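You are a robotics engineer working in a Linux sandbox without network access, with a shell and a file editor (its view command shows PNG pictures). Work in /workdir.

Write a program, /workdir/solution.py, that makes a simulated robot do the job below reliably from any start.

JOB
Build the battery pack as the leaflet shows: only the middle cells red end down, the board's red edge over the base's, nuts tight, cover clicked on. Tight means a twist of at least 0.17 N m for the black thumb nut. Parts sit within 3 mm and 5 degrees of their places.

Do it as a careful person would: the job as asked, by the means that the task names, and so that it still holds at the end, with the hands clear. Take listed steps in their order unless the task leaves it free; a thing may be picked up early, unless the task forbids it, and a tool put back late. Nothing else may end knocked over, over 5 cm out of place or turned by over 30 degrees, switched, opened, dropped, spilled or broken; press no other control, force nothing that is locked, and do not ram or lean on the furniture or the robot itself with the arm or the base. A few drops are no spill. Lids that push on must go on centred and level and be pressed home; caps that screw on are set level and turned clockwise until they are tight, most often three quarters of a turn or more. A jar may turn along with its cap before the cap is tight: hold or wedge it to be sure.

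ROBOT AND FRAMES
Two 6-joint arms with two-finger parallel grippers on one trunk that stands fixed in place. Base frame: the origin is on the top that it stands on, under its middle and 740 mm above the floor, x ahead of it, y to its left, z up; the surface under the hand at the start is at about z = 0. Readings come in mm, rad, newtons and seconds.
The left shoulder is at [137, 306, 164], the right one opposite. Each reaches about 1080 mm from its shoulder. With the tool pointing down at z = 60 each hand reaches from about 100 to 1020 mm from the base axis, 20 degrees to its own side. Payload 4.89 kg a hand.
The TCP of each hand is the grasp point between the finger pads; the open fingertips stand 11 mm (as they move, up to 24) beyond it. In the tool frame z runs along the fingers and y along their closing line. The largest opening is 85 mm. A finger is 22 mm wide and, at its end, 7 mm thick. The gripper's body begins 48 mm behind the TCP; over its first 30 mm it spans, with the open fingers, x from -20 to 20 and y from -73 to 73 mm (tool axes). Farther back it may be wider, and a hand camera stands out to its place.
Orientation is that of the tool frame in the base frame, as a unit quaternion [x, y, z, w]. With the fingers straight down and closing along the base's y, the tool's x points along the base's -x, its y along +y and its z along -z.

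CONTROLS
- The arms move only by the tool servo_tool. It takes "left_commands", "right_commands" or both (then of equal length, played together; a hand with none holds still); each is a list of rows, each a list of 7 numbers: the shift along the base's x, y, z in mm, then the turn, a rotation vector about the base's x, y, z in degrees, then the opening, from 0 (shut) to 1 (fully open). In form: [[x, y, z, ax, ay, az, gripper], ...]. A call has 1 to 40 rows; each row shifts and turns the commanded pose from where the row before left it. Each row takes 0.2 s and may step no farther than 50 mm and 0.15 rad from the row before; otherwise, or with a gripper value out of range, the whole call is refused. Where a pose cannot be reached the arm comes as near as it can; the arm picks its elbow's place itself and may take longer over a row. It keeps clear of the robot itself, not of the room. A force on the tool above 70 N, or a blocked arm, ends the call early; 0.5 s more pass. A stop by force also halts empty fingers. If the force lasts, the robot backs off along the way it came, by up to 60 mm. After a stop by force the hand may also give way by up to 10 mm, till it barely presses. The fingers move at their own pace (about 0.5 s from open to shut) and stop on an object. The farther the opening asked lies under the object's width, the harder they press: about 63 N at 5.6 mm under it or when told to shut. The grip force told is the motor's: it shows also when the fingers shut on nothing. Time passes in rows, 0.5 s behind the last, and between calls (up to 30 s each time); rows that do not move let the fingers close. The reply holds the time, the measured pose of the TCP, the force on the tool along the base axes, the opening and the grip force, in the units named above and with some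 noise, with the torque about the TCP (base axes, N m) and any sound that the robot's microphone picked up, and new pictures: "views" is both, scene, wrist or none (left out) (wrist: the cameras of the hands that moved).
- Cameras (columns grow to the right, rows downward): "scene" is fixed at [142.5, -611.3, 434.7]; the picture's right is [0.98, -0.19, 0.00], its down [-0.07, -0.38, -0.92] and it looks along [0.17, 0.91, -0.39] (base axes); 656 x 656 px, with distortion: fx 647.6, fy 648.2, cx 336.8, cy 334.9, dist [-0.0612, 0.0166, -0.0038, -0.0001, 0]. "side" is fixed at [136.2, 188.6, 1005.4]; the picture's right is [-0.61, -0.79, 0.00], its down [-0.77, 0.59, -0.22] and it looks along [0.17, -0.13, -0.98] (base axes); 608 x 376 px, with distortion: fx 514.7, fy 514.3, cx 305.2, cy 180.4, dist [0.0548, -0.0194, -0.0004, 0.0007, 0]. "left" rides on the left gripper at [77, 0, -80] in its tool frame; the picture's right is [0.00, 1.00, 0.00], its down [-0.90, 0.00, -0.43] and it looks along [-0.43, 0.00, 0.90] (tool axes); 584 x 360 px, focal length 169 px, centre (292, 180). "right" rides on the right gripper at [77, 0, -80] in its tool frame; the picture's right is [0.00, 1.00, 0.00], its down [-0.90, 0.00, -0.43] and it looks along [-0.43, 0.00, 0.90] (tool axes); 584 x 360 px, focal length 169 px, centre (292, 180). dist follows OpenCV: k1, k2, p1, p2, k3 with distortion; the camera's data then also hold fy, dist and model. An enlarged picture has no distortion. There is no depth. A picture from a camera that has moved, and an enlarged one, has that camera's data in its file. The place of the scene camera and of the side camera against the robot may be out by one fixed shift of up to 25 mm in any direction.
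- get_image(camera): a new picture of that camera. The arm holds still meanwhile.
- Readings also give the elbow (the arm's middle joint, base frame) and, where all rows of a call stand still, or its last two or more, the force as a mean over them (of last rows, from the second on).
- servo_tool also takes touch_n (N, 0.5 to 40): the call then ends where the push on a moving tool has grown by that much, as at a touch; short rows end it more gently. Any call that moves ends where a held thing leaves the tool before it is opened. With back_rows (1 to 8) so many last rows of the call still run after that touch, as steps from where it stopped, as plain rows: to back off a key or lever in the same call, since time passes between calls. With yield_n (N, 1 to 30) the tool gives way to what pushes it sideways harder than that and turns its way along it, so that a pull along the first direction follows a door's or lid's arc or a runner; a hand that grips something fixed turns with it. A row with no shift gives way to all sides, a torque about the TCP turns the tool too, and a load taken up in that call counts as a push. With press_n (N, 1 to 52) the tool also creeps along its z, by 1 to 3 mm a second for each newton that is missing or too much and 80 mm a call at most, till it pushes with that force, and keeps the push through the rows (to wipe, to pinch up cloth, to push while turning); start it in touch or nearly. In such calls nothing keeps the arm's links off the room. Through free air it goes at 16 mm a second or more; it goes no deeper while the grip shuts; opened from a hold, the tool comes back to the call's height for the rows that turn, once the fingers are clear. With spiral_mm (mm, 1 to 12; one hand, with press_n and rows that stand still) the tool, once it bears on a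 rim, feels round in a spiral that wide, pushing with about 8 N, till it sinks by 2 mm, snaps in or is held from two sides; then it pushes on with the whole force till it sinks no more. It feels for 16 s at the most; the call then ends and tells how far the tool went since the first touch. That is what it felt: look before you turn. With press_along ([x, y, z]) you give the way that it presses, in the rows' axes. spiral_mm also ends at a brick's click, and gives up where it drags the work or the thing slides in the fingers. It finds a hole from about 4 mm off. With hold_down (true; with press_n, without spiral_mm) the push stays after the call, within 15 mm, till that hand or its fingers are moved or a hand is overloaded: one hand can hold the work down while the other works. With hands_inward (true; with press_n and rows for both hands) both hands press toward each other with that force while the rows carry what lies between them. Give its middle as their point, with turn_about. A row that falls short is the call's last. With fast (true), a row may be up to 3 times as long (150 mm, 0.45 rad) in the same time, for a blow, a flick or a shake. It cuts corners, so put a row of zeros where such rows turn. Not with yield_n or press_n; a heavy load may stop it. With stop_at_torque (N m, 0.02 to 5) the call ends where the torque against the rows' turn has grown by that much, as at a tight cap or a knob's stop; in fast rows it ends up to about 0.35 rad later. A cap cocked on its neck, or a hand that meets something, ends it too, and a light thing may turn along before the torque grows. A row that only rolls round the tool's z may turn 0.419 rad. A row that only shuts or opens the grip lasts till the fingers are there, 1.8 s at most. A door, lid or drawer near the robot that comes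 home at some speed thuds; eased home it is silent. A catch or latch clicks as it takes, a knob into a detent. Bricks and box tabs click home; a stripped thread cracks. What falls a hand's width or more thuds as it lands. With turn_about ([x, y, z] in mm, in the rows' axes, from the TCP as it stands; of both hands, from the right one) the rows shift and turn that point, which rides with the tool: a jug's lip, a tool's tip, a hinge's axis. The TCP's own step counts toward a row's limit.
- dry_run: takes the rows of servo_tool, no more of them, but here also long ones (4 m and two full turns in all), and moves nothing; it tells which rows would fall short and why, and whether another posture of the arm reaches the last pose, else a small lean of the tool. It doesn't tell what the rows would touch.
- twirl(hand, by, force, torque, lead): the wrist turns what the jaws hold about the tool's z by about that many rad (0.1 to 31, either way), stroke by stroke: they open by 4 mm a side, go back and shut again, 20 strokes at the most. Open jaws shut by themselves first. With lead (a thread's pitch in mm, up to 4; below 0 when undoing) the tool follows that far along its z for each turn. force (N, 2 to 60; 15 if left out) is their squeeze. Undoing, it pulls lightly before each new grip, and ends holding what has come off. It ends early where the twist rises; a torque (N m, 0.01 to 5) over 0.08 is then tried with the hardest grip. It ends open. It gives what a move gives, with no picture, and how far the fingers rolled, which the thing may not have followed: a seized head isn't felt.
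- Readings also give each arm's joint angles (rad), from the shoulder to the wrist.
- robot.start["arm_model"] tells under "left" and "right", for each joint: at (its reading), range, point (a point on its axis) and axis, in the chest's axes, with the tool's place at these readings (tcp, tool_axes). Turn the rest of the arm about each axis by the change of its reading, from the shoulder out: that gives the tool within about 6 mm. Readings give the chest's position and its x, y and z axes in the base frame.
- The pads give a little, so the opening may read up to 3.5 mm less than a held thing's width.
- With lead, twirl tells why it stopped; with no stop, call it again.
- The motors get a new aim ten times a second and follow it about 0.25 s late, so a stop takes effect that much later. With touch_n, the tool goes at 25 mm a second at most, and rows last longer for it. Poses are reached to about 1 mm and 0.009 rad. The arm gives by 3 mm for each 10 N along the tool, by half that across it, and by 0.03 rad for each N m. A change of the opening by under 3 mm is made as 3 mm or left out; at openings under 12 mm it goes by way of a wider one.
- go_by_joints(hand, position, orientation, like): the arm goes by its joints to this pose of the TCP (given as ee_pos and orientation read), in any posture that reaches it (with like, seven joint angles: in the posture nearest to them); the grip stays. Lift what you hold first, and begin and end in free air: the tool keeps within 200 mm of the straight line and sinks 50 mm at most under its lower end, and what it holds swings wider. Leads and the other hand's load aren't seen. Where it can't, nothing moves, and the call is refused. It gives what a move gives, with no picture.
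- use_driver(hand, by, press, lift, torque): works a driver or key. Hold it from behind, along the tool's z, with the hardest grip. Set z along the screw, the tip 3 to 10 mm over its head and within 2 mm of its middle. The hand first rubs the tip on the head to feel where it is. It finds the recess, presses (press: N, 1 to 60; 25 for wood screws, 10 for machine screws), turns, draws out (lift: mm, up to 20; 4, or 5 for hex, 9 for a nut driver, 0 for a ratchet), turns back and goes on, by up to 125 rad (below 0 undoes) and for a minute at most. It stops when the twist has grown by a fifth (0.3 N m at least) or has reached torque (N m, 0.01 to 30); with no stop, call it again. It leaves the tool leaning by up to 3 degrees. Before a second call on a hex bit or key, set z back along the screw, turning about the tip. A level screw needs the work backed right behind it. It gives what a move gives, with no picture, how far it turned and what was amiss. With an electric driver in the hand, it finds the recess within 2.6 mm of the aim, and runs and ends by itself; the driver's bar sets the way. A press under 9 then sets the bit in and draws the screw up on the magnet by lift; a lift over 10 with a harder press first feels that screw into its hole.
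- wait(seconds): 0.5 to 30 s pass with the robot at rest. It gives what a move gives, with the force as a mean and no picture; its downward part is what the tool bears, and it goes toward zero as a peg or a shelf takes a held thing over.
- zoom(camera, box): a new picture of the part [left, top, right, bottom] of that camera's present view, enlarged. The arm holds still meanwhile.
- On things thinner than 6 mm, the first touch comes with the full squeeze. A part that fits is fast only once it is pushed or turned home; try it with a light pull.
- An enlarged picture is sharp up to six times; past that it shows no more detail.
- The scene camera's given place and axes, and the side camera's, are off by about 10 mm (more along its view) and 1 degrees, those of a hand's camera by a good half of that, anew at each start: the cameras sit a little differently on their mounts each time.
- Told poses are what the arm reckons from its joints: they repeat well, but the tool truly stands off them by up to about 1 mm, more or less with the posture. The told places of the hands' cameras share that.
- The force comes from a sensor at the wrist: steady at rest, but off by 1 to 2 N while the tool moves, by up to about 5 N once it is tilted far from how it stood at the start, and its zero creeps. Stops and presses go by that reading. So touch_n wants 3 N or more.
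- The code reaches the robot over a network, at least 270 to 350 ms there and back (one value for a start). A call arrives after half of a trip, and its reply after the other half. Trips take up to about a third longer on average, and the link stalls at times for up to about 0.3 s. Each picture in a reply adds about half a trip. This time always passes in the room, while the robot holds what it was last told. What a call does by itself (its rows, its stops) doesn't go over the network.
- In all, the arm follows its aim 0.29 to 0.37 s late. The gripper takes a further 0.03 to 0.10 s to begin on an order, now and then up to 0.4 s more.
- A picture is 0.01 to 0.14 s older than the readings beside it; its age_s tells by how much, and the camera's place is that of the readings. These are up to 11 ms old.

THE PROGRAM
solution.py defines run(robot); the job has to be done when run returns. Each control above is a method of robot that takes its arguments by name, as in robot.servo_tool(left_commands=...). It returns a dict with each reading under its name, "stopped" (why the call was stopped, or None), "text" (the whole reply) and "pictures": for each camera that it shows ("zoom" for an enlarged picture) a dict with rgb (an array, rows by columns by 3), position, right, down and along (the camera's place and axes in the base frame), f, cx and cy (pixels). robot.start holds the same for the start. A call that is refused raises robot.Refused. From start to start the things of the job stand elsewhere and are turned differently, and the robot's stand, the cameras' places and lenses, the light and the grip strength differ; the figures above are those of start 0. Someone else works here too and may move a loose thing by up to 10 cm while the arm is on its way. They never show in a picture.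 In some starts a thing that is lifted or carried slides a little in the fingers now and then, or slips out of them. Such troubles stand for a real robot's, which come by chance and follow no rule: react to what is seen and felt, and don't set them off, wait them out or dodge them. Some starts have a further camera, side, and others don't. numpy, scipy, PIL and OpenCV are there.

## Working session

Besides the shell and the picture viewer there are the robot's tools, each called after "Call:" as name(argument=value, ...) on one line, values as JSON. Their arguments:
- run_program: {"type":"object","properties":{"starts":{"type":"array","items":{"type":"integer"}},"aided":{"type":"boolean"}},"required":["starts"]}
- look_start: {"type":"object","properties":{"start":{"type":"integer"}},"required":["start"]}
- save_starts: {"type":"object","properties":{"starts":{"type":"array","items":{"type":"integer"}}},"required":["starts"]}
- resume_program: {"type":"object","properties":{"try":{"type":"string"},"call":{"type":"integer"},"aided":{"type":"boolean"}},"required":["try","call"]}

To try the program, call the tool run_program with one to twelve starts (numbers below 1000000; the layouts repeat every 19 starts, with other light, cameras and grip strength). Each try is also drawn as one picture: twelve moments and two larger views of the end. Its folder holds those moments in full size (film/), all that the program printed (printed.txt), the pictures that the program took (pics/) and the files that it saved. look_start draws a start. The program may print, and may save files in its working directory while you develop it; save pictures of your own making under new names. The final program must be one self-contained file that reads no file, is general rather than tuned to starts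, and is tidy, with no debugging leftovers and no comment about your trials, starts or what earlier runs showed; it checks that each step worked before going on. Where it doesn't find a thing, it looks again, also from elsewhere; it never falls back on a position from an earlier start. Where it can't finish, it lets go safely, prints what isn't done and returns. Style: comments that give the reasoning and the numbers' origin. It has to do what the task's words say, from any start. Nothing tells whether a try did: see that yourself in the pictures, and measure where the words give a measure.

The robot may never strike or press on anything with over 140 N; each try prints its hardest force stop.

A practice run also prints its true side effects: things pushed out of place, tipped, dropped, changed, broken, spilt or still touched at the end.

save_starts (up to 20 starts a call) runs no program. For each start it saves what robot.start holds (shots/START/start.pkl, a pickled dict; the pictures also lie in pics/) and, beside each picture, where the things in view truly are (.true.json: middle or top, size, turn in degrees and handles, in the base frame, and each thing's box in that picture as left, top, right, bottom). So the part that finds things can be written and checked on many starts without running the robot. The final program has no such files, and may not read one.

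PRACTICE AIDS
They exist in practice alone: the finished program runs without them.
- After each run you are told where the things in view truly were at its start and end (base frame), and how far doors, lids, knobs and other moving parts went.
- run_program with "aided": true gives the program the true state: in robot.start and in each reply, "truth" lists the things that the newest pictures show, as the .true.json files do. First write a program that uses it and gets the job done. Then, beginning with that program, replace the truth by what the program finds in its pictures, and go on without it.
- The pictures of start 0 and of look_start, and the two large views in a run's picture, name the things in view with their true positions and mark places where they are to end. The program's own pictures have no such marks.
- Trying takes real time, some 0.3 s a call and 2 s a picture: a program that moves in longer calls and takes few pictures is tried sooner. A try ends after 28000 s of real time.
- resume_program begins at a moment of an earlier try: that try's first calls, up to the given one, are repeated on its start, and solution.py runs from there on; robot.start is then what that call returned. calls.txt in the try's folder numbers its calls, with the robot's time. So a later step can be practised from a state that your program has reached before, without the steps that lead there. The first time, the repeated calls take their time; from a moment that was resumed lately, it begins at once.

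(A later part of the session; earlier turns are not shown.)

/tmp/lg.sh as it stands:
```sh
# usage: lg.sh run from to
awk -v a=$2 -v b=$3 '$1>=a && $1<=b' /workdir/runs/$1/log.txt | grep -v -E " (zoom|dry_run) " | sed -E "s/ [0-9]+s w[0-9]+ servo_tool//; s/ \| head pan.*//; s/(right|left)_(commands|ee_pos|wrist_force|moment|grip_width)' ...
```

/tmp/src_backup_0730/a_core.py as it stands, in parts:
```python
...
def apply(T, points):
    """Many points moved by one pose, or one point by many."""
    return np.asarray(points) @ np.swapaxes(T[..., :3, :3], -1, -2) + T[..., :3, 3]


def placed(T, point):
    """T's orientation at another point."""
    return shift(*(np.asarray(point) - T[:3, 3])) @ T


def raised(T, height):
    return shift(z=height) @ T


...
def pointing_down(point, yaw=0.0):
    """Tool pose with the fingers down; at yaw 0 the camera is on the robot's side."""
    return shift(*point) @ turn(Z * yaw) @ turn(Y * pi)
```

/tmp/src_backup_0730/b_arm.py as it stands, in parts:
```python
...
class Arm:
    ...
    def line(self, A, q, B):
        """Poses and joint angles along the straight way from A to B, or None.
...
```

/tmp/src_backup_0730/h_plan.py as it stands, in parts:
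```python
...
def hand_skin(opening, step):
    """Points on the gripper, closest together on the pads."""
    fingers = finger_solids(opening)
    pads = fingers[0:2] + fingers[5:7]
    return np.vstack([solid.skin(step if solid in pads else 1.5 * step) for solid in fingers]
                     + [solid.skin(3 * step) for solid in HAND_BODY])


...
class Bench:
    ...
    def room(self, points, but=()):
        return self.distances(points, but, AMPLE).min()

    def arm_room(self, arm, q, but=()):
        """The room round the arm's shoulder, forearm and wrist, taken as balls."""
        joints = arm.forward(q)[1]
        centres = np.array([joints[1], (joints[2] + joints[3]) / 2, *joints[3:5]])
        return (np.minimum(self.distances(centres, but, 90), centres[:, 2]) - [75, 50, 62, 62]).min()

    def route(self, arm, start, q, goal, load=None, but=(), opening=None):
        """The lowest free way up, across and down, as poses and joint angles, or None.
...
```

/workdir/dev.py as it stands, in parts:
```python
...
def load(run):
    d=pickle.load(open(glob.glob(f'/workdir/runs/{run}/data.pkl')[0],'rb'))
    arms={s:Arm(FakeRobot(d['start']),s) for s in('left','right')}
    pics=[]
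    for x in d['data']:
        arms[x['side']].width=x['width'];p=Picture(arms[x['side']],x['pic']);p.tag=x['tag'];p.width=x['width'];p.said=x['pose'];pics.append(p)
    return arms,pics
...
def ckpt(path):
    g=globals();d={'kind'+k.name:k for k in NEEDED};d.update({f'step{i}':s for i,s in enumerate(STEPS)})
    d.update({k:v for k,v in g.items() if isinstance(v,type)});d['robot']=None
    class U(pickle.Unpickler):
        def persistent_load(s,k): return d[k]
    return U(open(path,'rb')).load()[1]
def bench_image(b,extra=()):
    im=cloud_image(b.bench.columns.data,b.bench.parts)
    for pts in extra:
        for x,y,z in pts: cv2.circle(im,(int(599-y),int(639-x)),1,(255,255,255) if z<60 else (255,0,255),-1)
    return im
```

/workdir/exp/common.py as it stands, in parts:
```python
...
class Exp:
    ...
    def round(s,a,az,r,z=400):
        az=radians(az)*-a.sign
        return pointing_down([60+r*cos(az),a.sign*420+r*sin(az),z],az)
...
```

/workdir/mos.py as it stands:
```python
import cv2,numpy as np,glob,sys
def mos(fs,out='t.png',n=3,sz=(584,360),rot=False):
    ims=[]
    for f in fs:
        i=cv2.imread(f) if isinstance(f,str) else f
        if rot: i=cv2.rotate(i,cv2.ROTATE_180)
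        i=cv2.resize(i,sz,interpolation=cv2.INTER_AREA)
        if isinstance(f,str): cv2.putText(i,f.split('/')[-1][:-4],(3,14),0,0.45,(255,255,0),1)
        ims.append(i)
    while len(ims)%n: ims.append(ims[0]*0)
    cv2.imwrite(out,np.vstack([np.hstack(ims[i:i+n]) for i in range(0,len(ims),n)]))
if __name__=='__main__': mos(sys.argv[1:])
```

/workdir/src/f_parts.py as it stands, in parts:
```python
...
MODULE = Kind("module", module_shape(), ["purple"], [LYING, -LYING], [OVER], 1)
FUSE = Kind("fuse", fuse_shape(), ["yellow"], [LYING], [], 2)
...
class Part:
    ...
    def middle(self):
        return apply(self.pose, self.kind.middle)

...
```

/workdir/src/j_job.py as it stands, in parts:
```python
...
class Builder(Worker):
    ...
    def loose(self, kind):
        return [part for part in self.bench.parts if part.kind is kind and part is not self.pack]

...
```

```bash
cd /workdir && python - <<'E'
from mos import mos
import glob
f=[glob.glob(p)[0] for p in ['runs/040_start3/n0856_inh*.jpg','runs/040_start3/n0907_inh*.jpg','runs/040_start4/n1018_inh*.jpg','runs/040_start4/n1140_inh*.jpg','runs/040_start4/n1160_inh*.jpg','runs/040_start4/n1193_inh*.jpg','runs/040_start4/n1279_inh*.jpg','runs/040_start5/n0925_inh*.jpg','runs/040_start5/n0885_inh*.jpg']]
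mos(f,'/tmp/m.png',3,(584,360))
E
bash /tmp/lg.sh 040_start4 1134 1150 200
```

```text
1134 {3 rows sum [-0.48 -0.51 -1.94 0.11 0.23 -0.18] g10.0} => [290.8, 30.8, 125.9] | [0.4, 1.4, 0.4] | [-0.06, 0.03, 0.03] | 18.7
1135 {3 rows sum [-0.38 0.49 -1.84 -0.35 -0.25 0.23] g10.0} => [290.5, 30.9, 124.3] | [1.1, 2.0, 0.9] | [-0.17, 0.09, 0.12] | 18.7
1136 {3 rows sum [ 0. 0. -4.24 0. 0. 0. ] g10.0} => [290.4, 30.9, 120.3] | [0.8, 2.3, 0.8] | [-0.19, 0.03, 0.07] | 18.7
1137 {14 rows sum [ 0. 0. -9. 0. 0. 0.] g10.0, touch_n: 5} => [290.6, 31.0, 115.1] | [-0.4, -2.1, 2.1] | [-0.17, 0.11, 0.09] | 18.7 | stopped in row 11 (right hand): the force on the tool changed by a
1138 {8 rows sum [0. 0. 0. 0. 0. 0.] g10.0, press_n: 28, press_along: [0, 0, -1]} => [290.6, 30.5, 113.6] | [-2.9, -3.1, 27.7] | [0.17, -0.02, 0.08] | 18.7
1139 {5 rows sum [ 0. 0. 10.78 0. -0. -0. ] g10.0} => [290.4, 31.1, 114.3] | [1.3, 2.6, -1.6] | [-0.39, 0.0, 0.02] | 18.7
1141 {4 rows sum [-0.22 0.77 15.07 1.37 0.29 -0.3 ] g10.0} => [290.1, 31.4, 130.2] | [0.5, 2.1, 0.0] | [-0.09, 0.04, 0.01] | 18.7
1142 {3 rows sum [ 0.08 0.47 -2.83 -0.21 -0.17 0.21] g10.0} => [290.0, 32.6, 127.3] | [0.6, 2.6, -0.2] | [-0.1, 0.03, 0.05] | 18.7
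1143 {3 rows sum [ 0.18 -0.73 -1.93 -0.21 -0.17 0.21] g10.0} => [289.9, 31.5, 125.0] | [0.7, 2.1, 0.3] | [-0.12, 0.04, 0.04] | 18.7
1144 {3 rows sum [ 0.28 0.37 -1.63 0.28 0.42 -0.23] g10.0} => [290.2, 31.7, 123.6] | [0.2, 2.1, 0.0] | [-0.08, -0.02, 0.01] | 18.7
1145 {3 rows sum [ 0. 0. -4.23 -0. 0. 0. ] g10.0} => [290.2, 32.0, 119.7] | [0.9, 1.7, 0.6] | [-0.11, 0.07, 0.08] | 18.7
1146 {14 rows sum [ 0. 0. -9. -0. 0. 0.] g10.0, touch_n: 5} => [290.2, 31.7, 115.7] | [0.4, 3.0, 1.1] | [-0.19, 0.03, 0.03] | 18.7 | stopped in row 9 (right hand): the force on the tool changed by as 
1147 {8 rows sum [0. 0. 0. 0. 0. 0.] g10.0, press_n: 28, press_along: [0, 0, -1]} => [290.1, 31.5, 115.1] | [-6.9, -13.8, 36.3] | [0.38, 0.28, 0.2] | 18.7
1148 {6 rows sum [ 0. 0. 14.22 0. -0. -0. ] g10.0} => [290.2, 32.0, 119.7] | [0.8, 1.5, -0.5] | [0.01, 0.07, 0.04] | 18.7
1150 {3 rows sum [ 0.55 -2.05 8.71 1.68 0.26 -0.26] g10.0} => [291.3, 30.7, 128.6] | [0.3, 2.2, 0.3] | [-0.11, 0.03, -0.01] | 18.7
```

View /tmp/m.png

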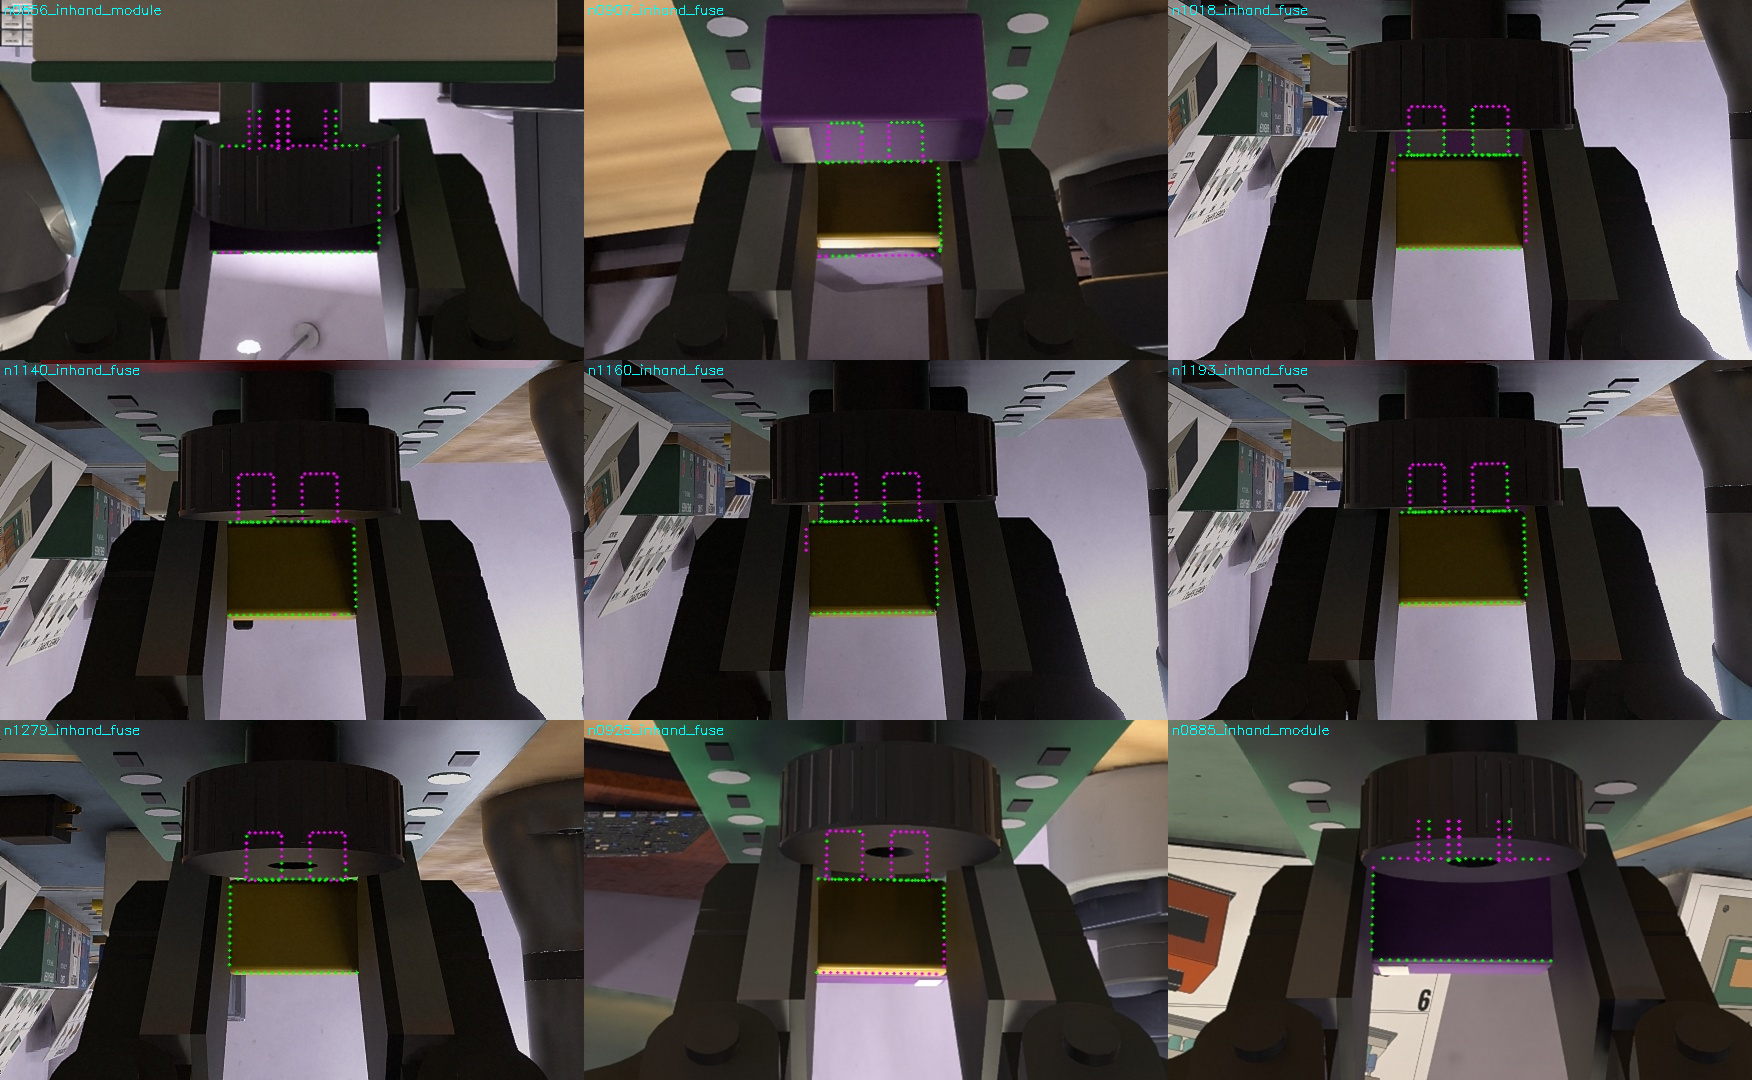

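```bash
cd /workdir && for r in 040_start3 040_start4 040_start5 040_start6; do echo == $r; grep -E " (stroke|bit) " runs/$r/notes.txt | sed -E 's/ [0-9]+s w[0-9]+//; s/[][]/ /g; s/  +/ /g' | awk '{ if ($2=="stroke") printf "S(%s %s z%s w%s) ", substr($3,1,1),$4,$7,$8; else printf "%s@%s ", $3,$4 } END {print ""}'; done; bash /tmp/lg.sh 040_start6 934 938 330;  grep -c "leant" runs/04*/log.txt runs/039*/log.txt
```

```text
== 040_start3
S(T 0.90 z-0.82 w24.50) S(T 1.84 z-1.12 w24.50) S(T 2.77 z-0.92 w24.50) S(T 3.71 z-0.22 w24.50) S(T 4.65 z-0.82 w24.50) S(T 5.59 z-0.52 w24.00) S(F 5.77 z3.78 w12.50) 0.03@0.78 0.04@0.95 0.00@0.36 0.02@0.56 0.03@0.76 0.03@0.94 0.08@0.36 0.10@0.56 0.15@0.75 0.19@0.94 0.11@0.36 0.16@0.55 0.27@0.75 S(T 0.82 z-0.62 w24.50) S(T 1.76 z-0.22 w24.50) S(T 2.70 z-0.92 w24.50) S(T 3.63 z-1.02 w24.50) S(T 4.57 z-0.42 w24.50) S(T 5.51 z-0.62 w24.50) S(F 6.03 z-0.12 w23.30) 0.19@0.46 0.19@0.66 0.23@0.86 0.23@0.94 0.23@0.36 0.30@0.56 
== 040_start4
S(T 0.88 z-0.42 w24.50) S(T 1.82 z-0.42 w24.50) S(T 2.75 z-0.52 w24.10) S(T 3.63 z-0.52 w24.10) S(T 4.51 z-0.92 w23.10) S(T 5.38 z-1.02 w23.10) S(F 5.96 z-0.02 w23.10) 0.09@0.84 0.10@0.94 0.17@0.36 0.20@0.55 0.13@0.75 0.27@0.94 S(T 0.91 z-0.42 w24.50) S(T 1.84 z-0.12 w24.50) S(T 2.78 z-0.82 w24.50) S(T 3.72 z-0.32 w24.50) S(T 4.66 z-0.02 w24.50) S(T 5.59 z-0.82 w24.50) S(F 6.02 z-0.42 w24.50) 0.07@0.78 0.14@0.94 0.12@0.35 0.19@0.55 0.23@0.75 0.28@0.94 
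== 040_start5
S(T 0.84 z-0.72 w24.50) S(T 1.78 z-0.22 w24.50) S(T 2.72 z-0.32 w24.00) S(T 3.59 z-0.82 w24.00) S(T 4.47 z-0.52 w24.00) S(T 5.34 z-0.52 w23.20) S(F 6.02 z-0.72 w23.20) 0.09@0.41 0.12@0.60 0.16@0.80 0.19@0.94 0.21@0.35 0.23@0.55 0.28@0.75 S(T 0.85 z-0.32 w23.20) S(T 1.73 z-0.72 w23.20) S(T 2.60 z-0.92 w23.20) S(T 3.48 z-0.42 w23.20) S(T 4.35 z-0.42 w23.20) S(T 5.23 z0.38 w23.20) S(F 6.00 z-0.82 w23.20) 0.08@0.24 0.11@0.44 0.17@0.64 0.22@0.84 0.18@0.94 0.14@0.35 0.17@0.55 0.33@0.75 
== 040_start6
S(T 0.87 z-0.22 w23.20) S(T 1.75 z-0.82 w23.20) S(T 2.62 z-0.22 w23.20) S(T 3.50 z-0.32 w23.20) S(T 4.37 z-0.92 w23.20) S(T 5.25 z-0.72 w23.20) S(F 6.03 z-0.72 w23.20) 0.04@0.44 0.17@0.64 0.13@0.84 0.17@0.94 0.21@0.36 0.33@0.56 S(T 0.83 z-0.82 w23.20) S(T 1.71 z-0.22 w23.20) S(T 2.58 z-0.62 w23.20) S(T 3.46 z-0.92 w23.20) S(T 4.33 z-0.22 w23.20) S(T 5.21 z-0.52 w23.20) S(F 6.04 z-0.62 w23.20) 0.14@0.92 0.16@0.34 0.21@0.55 0.26@0.74 
935 {6 rows sum [ 4.95 -2.45 -3.5 6.37 11.33 0.51] g46.0} => [416.5, 162.1, 79.9] | [0.2, 0.8, 0.7] | [-0.13, 0.0, 0.01] | 45.6
937 {5 rows sum [ 0.03 -0.35 -30.31 0.01 0.04 -0.39] g46.0} => [416.1, 162.2, 67.7] | [1.2, 0.6, 0.8] | [-0.1, 0.09, 0.06] | 45.6 | the left wrist leant on something, up to 31 N | stops so far: 1 | stopped in row 4 (left hand): the arm was blocked
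938 {3 rows sum [ 0. 0. 3. 0. -0. -0.] g46.0, touch_n: 15} => [416.1, 161.8, 71.0] | [0.8, 0.8, 0.2] | [-0.08, 0.1, 0.04] | 45.6 | stops so far: 1
runs/040_start3/log.txt:1
runs/040_start4/log.txt:0
runs/040_start5/log.txt:0
runs/040_start6/log.txt:12
runs/039_start1/log.txt:0
runs/039_start2/log.txt:0
```

```bash
cd /workdir && cat dev.py | head -70; sed -n '/^class Solid/,/^class Shape/p' src/d_shape.py
```

```text
import glob,pickle,sys,numpy as np,cv2
exec(''.join(open(f).read() for f in sorted(glob.glob('/workdir/src/*.py'))))
from mos import mos
class FakeRobot:
    def __init__(s,start): s.start=start
def load(run):
    d=pickle.load(open(glob.glob(f'/workdir/runs/{run}/data.pkl')[0],'rb'))
    arms={s:Arm(FakeRobot(d['start']),s) for s in('left','right')}
    pics=[]
    for x in d['data']:
        arms[x['side']].width=x['width'];p=Picture(arms[x['side']],x['pic']);p.tag=x['tag'];p.width=x['width'];p.said=x['pose'];pics.append(p)
    return arms,pics
np.set_printoptions(precision=2,suppress=True,linewidth=170)

def draw(p,items,k=1,others=()):
    im=cv2.resize(p.rgb[...,::-1],None,fx=k,fy=k,interpolation=cv2.INTER_CUBIC)
    for shape,T in items:
        m=EdgeMatch(p,shape,T,0.5,others)
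        for u,f,o in zip(p.project(apply(T,m.local)),m.found,m.offsets):
            cv2.circle(im,tuple(int(v) for v in ((u+.5)*k-.5)*8),int(6*k**.5),(0,255,0) if f and abs(o)<1 else (255,0,255),-1,cv2.LINE_AA,3)
    return im
def ortho(p,T,xs,ys,s):
    x,y=np.meshgrid(np.arange(*xs,s),np.arange(*ys,s)[::-1])
    return sample(p.rgb,p.project(apply(T,np.dstack([x,y,0*x]))))[...,::-1].copy()
def dims(P,build,par,prior,rounds=4,reach=(2,1.2,.8,.5),fixed=(),each=False):
    par=dict(par);T=prior.T
    for rc in reach:
        T,sc=fit(P,build(**par),prior,(max(rc,1),rc),T=T)
        Ts=[fit([p],build(**par),Prior(T,[.3,.3,.1],[.1,.1,.2]),(rc,))[0] if each else T for p in P]
        def cost(par):
            sh=build(**par);c=[]
            for p,t in zip(P,Ts):
                m=EdgeMatch(p,sh,t,rc);s=max(.6,.4*rc*m.px_per_mm)
                c.extend(np.where(m.found,1-1/(1+(m.offsets/s)**2),1))
            return np.mean(c)
        for k in par:
            if k in fixed: continue
            ds=np.linspace(-rc,rc,11);cs=np.array([cost({**par,k:par[k]+d}) for d in ds]);i=int(np.clip(cs.argmin(),2,8))
            a=np.polyfit(ds[i-2:i+3],cs[i-2:i+3],2);par[k]+=np.clip(-a[1]/2/a[0],ds[i-1],ds[i+1]) if a[0]>0 else ds[cs.argmin()]
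    T,sc=fit(P,build(**par),prior,(.5,),T=T)
    print({k:round(float(v),2) for k,v in par.items()},'T',T[:3,3],np.degrees(rotvec_of(T)),'score %.2f'%sc)
    return par,T
import inspect
def defaults(f): return {k:v.default for k,v in inspect.signature(f).parameters.items()}

def survey_of(n):
    r=glob.glob(f'/workdir/runs/01[12]_start{n}')[0]
    arms,pics=load(r.split('/')[-1])
    cal=pickle.load(open(r+'/cal.pkl','rb'))
    for a in arms.values(): a.camera_error=cal[a.side]; a.cast=colour_cast([p for p in pics if p.arm is a])
    truth=list(pickle.load(open(r+'/data.pkl','rb'))['truth'].values())
    return arms,pics,truth

import json
def file_pic(path):
    d=json.load(open(path+'.json'));d['rgb']=cv2.imread(path+'.png')[...,::-1].copy();return d

KINDS={k.name:k for k in NEEDED}
def crops(pics,kind,T,n=4,size=220,k=3):
    out=[]
    for p in best_views(pics,kind,apply(T,kind.blot))[0][:n]:
        im=draw(p,[(kind.shape,T)],k);c=p.project(apply(T,kind.middle))*k
        r=int(max(60,1.3*k*kind.radius*p.f/norm(T[:3,3]-p.camera[:3,3])))
        out.append(cv2.resize(cv2.getRectSubPix(im,(2*r,2*r),tuple(map(float,c))),(size,size),interpolation=cv2.INTER_AREA))
    return out+[np.zeros((size,size,3),np.uint8)]*(n-len(out))

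def cloud_image(cl,known):
    im=np.zeros((700,1080,3),np.uint8)
    for p in known:
        for x,y,z in p.skin: im[int(np.clip(639-x,0,699)),int(np.clip(599-y,0,1079))]=140
class Solid:
    """A box, or a cylinder about its z, given by its middle's pose and half its size."""

    def __init__(self, T, half, is_round=False, slack=0.15):
        self.T, self.half, self.is_round = T, np.array(half, float), is_round
        self.slack = slack      # edges and marks that lie this deep in it still show

    def moved(self, T):
        return Solid(T @ self.T, self.half, self.is_round, self.slack)

    def distance(self, points):
        """Distance of points from the surface, below zero inside."""
        local = (points - self.T[:3, 3]) @ self.T[:3, :3]
        if self.is_round:
            over = np.c_[norm(local[:, :2], axis=1), abs(local[:, 2])] - self.half[1:]
        else:
            over = abs(local) - self.half
        return norm(np.maximum(over, 0), axis=1) + np.minimum(over.max(axis=1), 0)

    def hides(self, points, eye):
        """Which points lie behind the solid, or in it, as seen from the eye."""
        half = np.maximum(self.half - self.slack, 0.05)
        start = (points - self.T[:3, 3]) @ self.T[:3, :3]
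        ray = (eye - points) @ self.T[:3, :3]
        ray[abs(ray) < 1e-9] = 1e-9
        a, b = (-half - start) / ray, (half - start) / ray
        enter, leave = np.minimum(a, b), np.maximum(a, b)
        if self.is_round:
            square = (ray[:, :2] ** 2).sum(axis=1)
            nearest = -(start[:, :2] * ray[:, :2]).sum(axis=1) / square
            miss = start[:, :2] + nearest[:, None] * ray[:, :2]
            chord = (half[0] ** 2 - (miss ** 2).sum(axis=1)) / square
            chord = np.sign(chord) * np.sqrt(abs(chord))
            enter[:, :2], leave[:, :2] = (nearest - chord)[:, None], (nearest + chord)[:, None]
        return np.maximum(enter.max(axis=1), 0) < np.minimum(leave.min(axis=1), 1)

    def skin(self, step):
        """Points on the surface, its edges included, about a step apart."""
        lines = [np.linspace(-h, h, ceil(2 * h / step) + 1) for h in self.half]
        grid = np.array(np.meshgrid(*lines)).reshape(3, -1).T
        grid = grid[(abs(abs(grid) - self.half) < 1e-6).any(axis=1)]
        if self.is_round:
            grid[:, :2] = unit(grid[:, :2]) * abs(grid[:, :2]).max(axis=1, keepdims=True)
        return apply(self.T, grid)


def block(x, y, z, slack=0.15):
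    """A box from its three ranges."""
    ranges = np.sort([x, y, z], axis=1)
    return Solid(shift(*ranges.mean(axis=1)), np.ptp(ranges, axis=1) / 2, False, slack)


def rod(radius, z, x=0.0, y=0.0):
    return Solid(shift(x, y, np.mean(z)), [radius, radius, abs(z[1] - z[0]) / 2], True)


class Shape:
```

```bash
cd /workdir && grep -h "leant" runs/040_start3/log.txt runs/040_start6/log.txt | sed -E 's/ [0-9]+s w[0-9]+ servo_tool//; s/head pan[^|]*//; s/(right|left)_(commands|ee_pos|wrist_force|moment|grip_width)//g; s/  +/ /g' | cut -c1-260; sed -n '70,200p' dev.py; ls runs/040_start6 | grep -v -E "^n0|^n1"; ls runs/040_start6/film
```

```text
977 {'': '14 rows sum [ 0. 0. -33.73 0. -0. -0. ] g10.0', 'touch_n': 5} => : [173.7, 221.4, 50.7] | : [-1.9, -1.2, 0.9] | : [-0.01, -0.23, -0.14] | : 18.7 | the right wrist leant on something, up to 57 N | hardest press of base, trunk or arm so far: 38 N | sto
937 {'': '5 rows sum [ 0.03 -0.35 -30.31 0.01 0.04 -0.39] g46.0'} => : [416.1, 162.2, 67.7] | : [1.2, 0.6, 0.8] | : [-0.1, 0.09, 0.06] | : 45.6 | the left wrist leant on something, up to 31 N | stops so far: 1 | stopped in row 4 (left hand): the arm was blocke
949 {'': '5 rows sum [ -0.07 -0.05 -30.74 0.16 0.07 -0.03] g46.0'} => : [417.7, 161.4, 50.1] | : [0.4, 0.9, 1.3] | : [-0.15, -0.05, 0.04] | : 45.6 | the left wrist leant on something, up to 11 N | stops so far: 1
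950 {'': '3 rows sum [-0.97 0.45 -2.64 0.15 0.23 -0.14] g46.0'} => : [416.0, 162.2, 47.4] | : [0.3, 1.5, 0.3] | : [-0.14, 0.05, 0.1] | : 45.6 | the left wrist leant on something, up to 28 N | stops so far: 1
951 {'': '3 rows sum [ 0.73 -0.35 -1.94 -0.32 0.04 0.09] g46.0'} => : [416.6, 162.2, 45.4] | : [0.4, 0.6, 0.7] | : [-0.1, 0.01, 0.01] | : 45.6 | the left wrist leant on something, up to 9 N | stops so far: 1
952 {'': '3 rows sum [ 0. 0. -5.94 -0. -0. -0. ] g46.0'} => : [416.9, 161.8, 39.3] | : [0.6, 0.9, 0.8] | : [-0.14, 0.03, 0.05] | : 45.6 | the left wrist leant on something, up to 22 N | stops so far: 1
954 {'': '7 rows sum [ 0. 0. -14.2 -0. -0. -0. ] g46.0', 'touch_n': 6} => : [417.0, 162.2, 25.4] | : [0.1, 0.8, 0.7] | : [-0.11, -0.01, 0.01] | : 45.6 | the left wrist leant on something, up to 20 N | stops so far: 1
955 {'': '1 rows sum [0. 0. 0. 0. 0. 0.] g17.0'} => : [416.9, 162.2, 25.4] | : [0.0, 0.8, 1.4] | : [-0.12, -0.02, -0.02] | : 26.0 | the left wrist leant on something, up to 7 N | stops so far: 1
956 {'': '2 rows sum [0. 0. 0. 0. 0. 0.] g17.0'} => : [416.9, 162.2, 25.4] | : [0.4, 0.6, 1.0] | : [-0.08, 0.03, -0.01] | : 26.0 | the left wrist leant on something, up to 7 N | stops so far: 1
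957 {'': '3 rows sum [ 0. 0. 4. -0. -0. -0.] g17.0'} => : [416.7, 162.1, 29.4] | : [1.1, 1.4, 0.2] | : [-0.15, 0.12, 0.1] | : 26.0 | the left wrist leant on something, up to 7 N | stops so far: 1
1012 {'': '14 rows sum [229.8 366.4 0.9 0.11 -0. 0.11] g85.0'} => : [450.3, 460.0, 270.8] | : [-0.6, -0.3, 0.4] | : [0.03, -0.09, -0.03] | : 85.2 | the left upper arm leant on something, up to 25 N | stops so far: 1
1015 {'': '6 rows sum [ -0.3 -130. -0.8 0.23 -0. 0.11] g85.0'} => : [450.2, 329.5, 270.5] | : [0.2, 0.2, 1.2] | : [-0.02, 0.05, -0.04] | : 85.2 | the left upper arm leant on something, up to 17 N | stops so far: 1
1160 {'': '12 rows sum [ 119.9 260.1 -149.6 -0.23 -0.11 -0.11] g85.0'} => : [449.4, 460.2, 269.0] | : [0.0, -0.4, 0.8] | : [0.05, -0.01, -0.02] | : 85.2 | the left upper arm leant on something, up to 12 N | stops so far: 1
        for x,y,z in p.skin: im[int(np.clip(639-x,0,699)),int(np.clip(599-y,0,1079))]=140
    cl=cl[np.argsort(cl[:,2])];col=cv2.applyColorMap(np.uint8(np.clip(np.sqrt(cl[:,2]/200),0,1)*255)[:,None],cv2.COLORMAP_TURBO)[:,0]
    for (x,y,z),c in zip(cl,col): cv2.circle(im,(int(599-y),int(639-x)),2,tuple(map(int,c)),-1)
    return im
def stored(n):
    return pickle.load(open(f'/tmp/cloud{n}.pkl','rb')),[Part(KINDS[k],T) for k,T in pickle.load(open(f'/tmp/known{n}.pkl','rb'))]

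class KeptArm: pass
def kept(path):
    d=pickle.load(open(path,'rb'));a=KeptArm();a.camera_error=d['err'];a.cast=d.get('cast',0);a.width=d['width'];a.told_mount=inv(d['tool'])@d['told']
    T=d['told'];p=Picture(a,dict(rgb=d['rgb'],f=d['f'],cx=d['centre'][0]+.5,cy=d['centre'][1]+.5,right=T[:3,0],down=T[:3,1],along=T[:3,2],position=T[:3,3]))
    p.before,p.after,p.name=d['before'],d['after'],path.split('/')[-1][:-4];return p
def crop(p,point,r,items=(),size=500):
    c=p.project(point);rp=r*p.f/norm(point-p.camera[:3,3]);k=size/2/rp
    M=np.array([[k,0,size/2-k*c[0]],[0,k,size/2-k*c[1]]]);im=cv2.warpAffine(p.rgb[...,::-1].copy(),M,(size,size),flags=cv2.INTER_CUBIC)
    for shape,T in items:
        m=EdgeMatch(p,shape,T,0.5)
        for u,f,o in zip(p.project(apply(T,m.local)),m.found,m.offsets):
            cv2.circle(im,tuple(int(v) for v in (M@[*u,1])*8),12,(0,255,0) if f and abs(o)<1 else (255,0,255),-1,cv2.LINE_AA,3)
    return im

def ckpt(path):
    g=globals();d={'kind'+k.name:k for k in NEEDED};d.update({f'step{i}':s for i,s in enumerate(STEPS)})
    d.update({k:v for k,v in g.items() if isinstance(v,type)});d['robot']=None
    class U(pickle.Unpickler):
        def persistent_load(s,k): return d[k]
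    return U(open(path,'rb')).load()[1]
def bench_image(b,extra=()):
    im=cloud_image(b.bench.columns.data,b.bench.parts)
    for pts in extra:
        for x,y,z in pts: cv2.circle(im,(int(599-y),int(639-x)),1,(255,255,255) if z<60 else (255,0,255),-1)
    return im
calls.txt
film
film.png
log.txt
notes.txt
pics
printed.txt
s00.ckpt
s01.ckpt
s02.ckpt
s03.ckpt
s04.ckpt
s05.ckpt
s06.ckpt
s07.ckpt
s08.ckpt
s09.ckpt
s10.ckpt
s11.ckpt
s12.ckpt
s13.ckpt
solution.py
stock.ckpt
00_0s.png
01_55s.png
02_106s.png
03_181s.png
04_292s.png
05_493s.png
06_767s.png
07_996s.png
08_1235s.png
09_1445s.png
10_1780s.png
11_2100s.png
```

```bash
cd /workdir && sed -n '1010,1016p' runs/040_start6/calls.txt | cut -c1-300; bash /tmp/lg.sh 040_start6 1004 1018 200; bash /tmp/lg.sh 040_start6 1 16 160; ls runs/040_start6/pics | tail -3; python - <<'E'
from dev import *
b=ckpt('runs/040_start6/s13.ckpt')
print([(p.kind.name,p.middle.round()) for p in b.bench.parts])
arm=b.arms[1]
m=b.loose(MODULE)[0]
im=bench_image(b)
b3=ckpt('runs/040_start3/s14.ckpt')
cv2.imwrite('/tmp/m.png',np.vstack([im,cv2.resize(cv2.imread('runs/040_start6/film/10_1780s.png'),(1080,1080))[:800]]))
print(arm.points, arm.axes, arm.q_model)
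E
```

```text
1010 1769.0 s servo_tool
1011 1769.3 s dry_run
1012 1773.1 s servo_tool
1013 1773.4 s zoom
1014 1774.0 s dry_run
1015 1776.2 s servo_tool
1016 1776.5 s zoom
1006 {8 rows sum [-140.1 0.04 -0.2 -0.11 0.23 -0.34] g85.0} => [220.4, 93.7, 219.9] | [0.1, -0.7, -0.2] | [0.12, 0.02, -0.03] | 85.2 | stops so far: 1
1009 {4 rows sum [ 0. 0. 50.1 0. 0. -0. ] g85.0} => [220.2, 93.6, 269.2] | [-0.1, -1.2, 0.1] | [0.17, 0.0, -0.06] | 85.2 | stops so far: 1
1010 {1 rows sum [0. 0. 0. 0. 0. 0.] g85.0} => [220.2, 93.6, 269.1] | [-0.4, -0.7, 0.5] | [0.1, -0.02, -0.05] | 85.2 | stops so far: 1
1012 {14 rows sum [229.8 366.4 0.9 0.11 -0. 0.11] g85.0} => [450.3, 460.0, 270.8] | [-0.6, -0.3, 0.4] | [0.03, -0.09, -0.03] | 85.2 | the left upper arm leant on something, up to 25 N | stops so far: 
1015 {6 rows sum [ -0.3 -130. -0.8 0.23 -0. 0.11] g85.0} => [450.2, 329.5, 270.5] | [0.2, 0.2, 1.2] | [-0.02, 0.05, -0.04] | 85.2 | the left upper arm leant on something, up to 17 N | stops so far: 1
1018 {6 rows sum [ -0.2 -139.5 -0.5 -0.11 0. 0.11] g85.0} => [449.5, 189.5, 269.4] | [0.4, -0.6, 0.4] | [0.09, 0.07, -0.04] | 85.2 | stops so far: 1
8 {21 rows sum [-426.85 -46.69 352.07 0. 0. 28.8 ] g85.0} => [127.8, -129.9, 702.1] | [-0.5, 0.2, -0.3] | [-0.03, -0.05, 0.0] | 85.2
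10 {3 rows sum [ 0. 0. 0. -0. 0. 0.] g85.0} => [607.6, 358.8, 353.5] | [0.0, -0.1, 0.2] | [0.02, 0.0, 0.0] | 85.2
11 {1 rows sum [0. 0. 0. 0. 0. 0.] g85.0} => [607.6, 358.8, 353.5] | [-0.2, 0.0, 0.1] | [0.01, -0.03, 0.0] | 85.2
13 {8 rows sum [-157.6 101.2 -83.5 0.11 -0. 0. ] g85.0} => [449.6, 460.1, 270.4] | [1.2, -0.2, 0.2] | [0.05, 0.16, -0.01] | 85.2
16 {6 rows sum [ 0.4 -130.1 -0.4 0.11 -0. 0. ] g85.0} => [450.3, 330.1, 269.7] | [0.1, -0.4, 0.5] | [0.05, 0.04, -0.01] | 85.2
987_zoom.png
996_zoom.json
996_zoom.png
[('cover', array([463., 244.,  66.])), ('pack', array([227.,  54.,  48.])), ('module', array([471., 144.,   7.])), ('fuse', array([365., -37.,   3.]))]
[[ 59.9 419.9 164. ]
 [ 78.4 283.2 164. ]
 [103.2 418.7 586.9]
 [491.5 471.4 595.6]
 [508.6 345.5 595.6]
 [607.7 358.8 495.6]] [[ 0.    0.   -1.  ]
 [-0.13  0.99  0.  ]
 [-0.13  0.99  0.  ]
 [ 0.13 -0.99  0.  ]
 [ 0.99  0.13 -0.  ]
 [ 0.    0.    1.  ]] [-0.13  0.1   1.45  1.55  1.57 -0.13]
```

View /tmp/m.png

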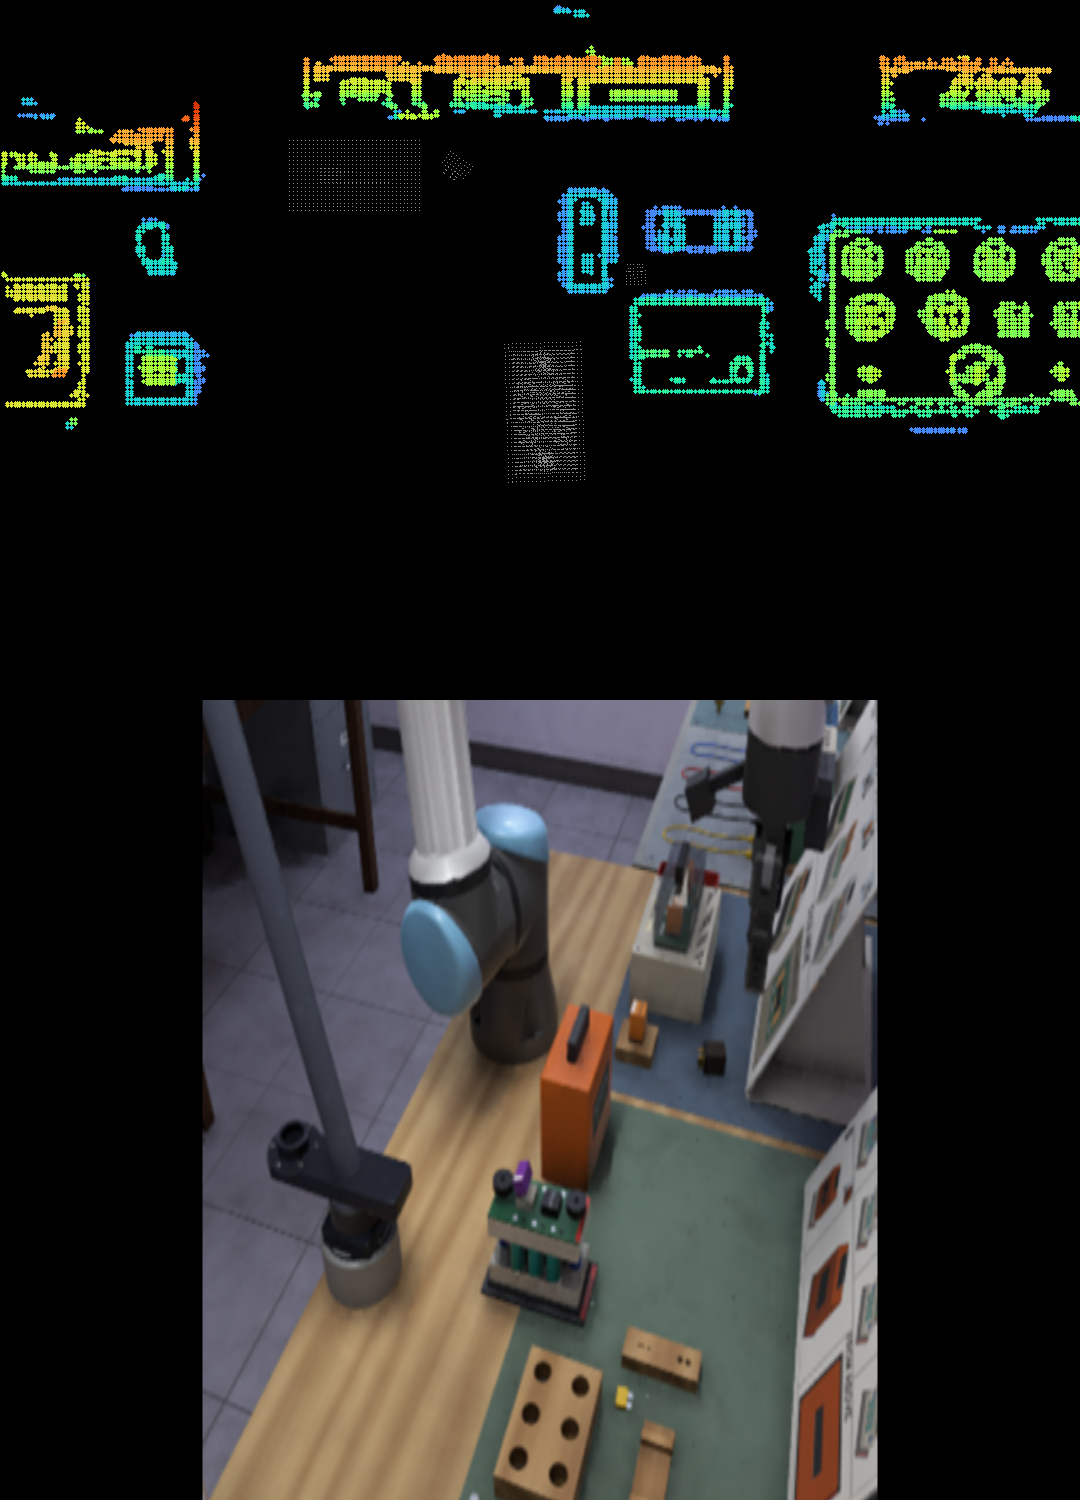

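```bash
cd /workdir
awk '$1>=990' runs/040_start3/log.txt | sed -E 's/ [0-9]+s w[0-9]+//; s/head pan[^|]*//; s/(right|left)_(commands|ee_pos|wrist_force|moment|grip_width)//g; s/  +/ /g' | cut -c1-330 | head -8; awk '$1>=262 && $1<=270' runs/040_start6/log.txt | sed -E 's/ [0-9]+s w[0-9]+//; s/head pan[^|]*//; s/(right|left)_(commands|ee_pos|wrist_force|moment|grip_width)//g; s/  +/ /g' | cut -c1-330; awk '$1>=245 && $1<=290' runs/040_start6/notes.txt | sed -E 's/ [0-9]+s w[0-9]+//; s/  +/ /g' | cut -c1-140
```

```text
990 servo_tool {'': '1 rows sum [0. 0. 0. 0. 0. 0.] g29.0'} => : [259.8, 182.6, 24.5] | : [0.9, 0.4, 2.2] | : [0.28, 0.02, 0.05] | : 28.8 | hardest press of base, trunk or arm so far: 38 N | stops so far: 3, the hardest at 72 N
991 servo_tool {'': '8 rows sum [ 0. 0. 55. -0. -0. -0.] g29.0'} => : [260.0, 182.7, 79.4] | : [0.9, 0.4, 1.8] | : [0.2, 0.03, 0.02] | : 28.8 | hardest press of base, trunk or arm so far: 38 N | stops so far: 3, the hardest at 72 N
992 zoom {'camera': 'right', 'box': [243, 204, 341, 264]} => 
262 servo_tool {'': '2 rows sum [0. 0. 0. 0. 0. 0.] g49.0'} => : [248.4, 302.6, 22.7] | : [-0.1, 0.2, 0.7] | : [-0.02, 0.0, -0.01] | : 58.0
263 servo_tool {'': '3 rows sum [ 0. 0. 4. 0. 0. -0.] g49.0'} => : [248.5, 302.6, 26.5] | : [-0.2, -0.2, -0.9] | : [0.01, -0.02, -0.02] | : 58.0
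264 servo_tool {'': '6 rows sum [ 0.01 -0.04 51.49 -0.05 -0.17 0.08] g49.0'} => : [248.5, 302.4, 78.4] | : [-0.3, 0.1, -1.1] | : [-0.02, -0.06, 0.01] | : 58.0
265 dry_run {'': '14 rows sum [-118.25 -251.74 53.97 0.08 -0.3 287.85] g49.0'} => every row is in reach
266 servo_tool {'': '40 rows sum [ -96.75 -205.97 94.77 0.1 -0.28 235.52] g49.0'} => : [151.3, 97.7, 172.8] | : [0.5, 0.7, -0.5] | : [-0.09, 0.09, 0.03] | : 58.0
267 servo_tool {'': '11 rows sum [-21.5 -45.77 -40.81 -0.01 -0.02 52.34] g49.0'} => : [130.0, 51.8, 132.5] | : [0.0, 0.3, -0.3] | : [-0.05, 0.03, 0.03] | : 58.0
268 zoom {'camera': 'right', 'box': [156, 0, 425, 166]} => 
269 servo_tool {'': '3 rows sum [0. 0. 3. 0. 0. 0.] g49.0', 'touch_n': 15} => : [129.9, 51.4, 135.3] | : [-0.2, -0.1, -0.4] | : [0.01, 0.0, 0.0] | : 58.0
270 servo_tool {'': '15 rows sum [ 0. 0. 64.7 0. 0. 0. ] g49.0', 'touch_n': 15} => : [129.9, 51.5, 200.1] | : [-0.4, 0.5, -1.1] | : [-0.07, -0.04, 0.0] | : 58.0
250 CHECKPOINT s00
254 chosen holder right 0 0 78 11.50 [0. 0. 0.] 68 5.80
256 sight holder 0.99 1.00 at [248.6 302.8 -0.4] d [ 0.13 0.48 -0.4 ] r [ 0.1 -0.04 -0.03]
259 sight holder 1.00 0.99 at [248.6 302.6 -0.4] d [-0. -0.19 0.03] r [-0.06 -0.07 -0.01]
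262 gripped holder 58.00 0.00 at [-0. 0.2 23.1] d [-0.04 0.16 -0.29] r [-0.11 -0.09 -0.08]
268 sight base 0.93 0.99 at [225.5 55. 0. ] d [0.33 0.44 0.01] r [-0.11 -0.29 -0.05]
268 TROUBLE no way to the pack
276 in hand holder0.94 0.94 0.98 at [200.4 270.1 55.3] d [-0.07 0.1 0.34] r [-0.14 -0.01 -0.01]
284 sight holder 0.98 0.99 at [200.2 270.7 -0.4] d [-0.32 0.11 0.12] r [-0.04 -0.03 0.02]
288 chosen holder right 0 0 78 11.50 [0. 0. 0.] 68 5.80
290 sight holder 0.98 0.99 at [200.1 270.7 -0.4] d [-0.03 0.02 0.01] r [ 0.08 -0.02 -0.02]
```

```bash
cd /workdir && export OMP_NUM_THREADS=1 && cat runs/040_start3/printed.txt | tail -12 && python - <<'E'
from dev import *
b=ckpt('runs/040_start3/s14.ckpt'); arm=b.arms[0]
p=pickle.load(open('runs/040_start3/n0992_sight_fuse.pkl','rb'))
T=p['tool']; b.loose(FUSE)[0].pose=p['after']
print([(p.kind.name,p.middle.round()) for p in b.bench.parts]); print(T)
l=arm.line(arm.pose,arm.q,T); q=l[-1][1]; print(q, b.bench.arm_room(arm,q))
arm.opening=85
print('room',b.bench.room(apply(T,hand_skin(85,7))),b.bench.room(apply(raised(T,30),hand_skin(85,7))))
g=pointing_down([250,23,220],0)
print(b.bench.route(arm,T,q,g) is not None)
U=placed(T,[*T[:2,3],220]); l=arm.line(T,q,U); print(l and l[-1][1]); print(arm.line(*l[-1],g))
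E
```

```text
  File "solution.py", line 1658, in search
    found = (find(self.look_round(part.middle), part.kind, 1, known, 0.1 * (part.kind in NEEDED))
             ~~~~^^^^^^^^^^^^^^^^^^^^^^^^^^^^^^^^^^^^^^^^^^^^^^^^^^^^^^^^^^^^^^^^^^^^^^^^^^^^^^^^
  File "solution.py", line 1205, in find
    places, found, parts = paint_places(pictures, kind), {}, []
                           ~~~~~~~~~~~~^^^^^^^^^^^^^^^^
  File "solution.py", line 1086, in paint_places
    share = (votes / (views + 0.5)).astype(np.float32)
            ^^^^^^^^^^^^^^^^^^^^^^^^^^^^^^
AttributeError: 'float' object has no attribute 'astype'

calls 992 sim 1779 wall 2254
[('cover', array([412., 243.,  66.])), ('pack', array([220.,  22.,  53.])), ('fuse', array([259., 161.,   3.]))]
[[ -0.01  -1.    -0.   259.59]
 [ -0.47   0.    -0.88 182.6 ]
 [  0.88  -0.01  -0.47  79.26]
 [  0.     0.     0.     1.  ]]
[ 1.17  1.17  0.53  0.65  1.92 -0.19] 11.173554666675003
room 15.0 15.0
False
NoneTraceback (most recent call last):
  File "<stdin>", line 11, in <module>
TypeError: 'NoneType' object is not subscriptable
```

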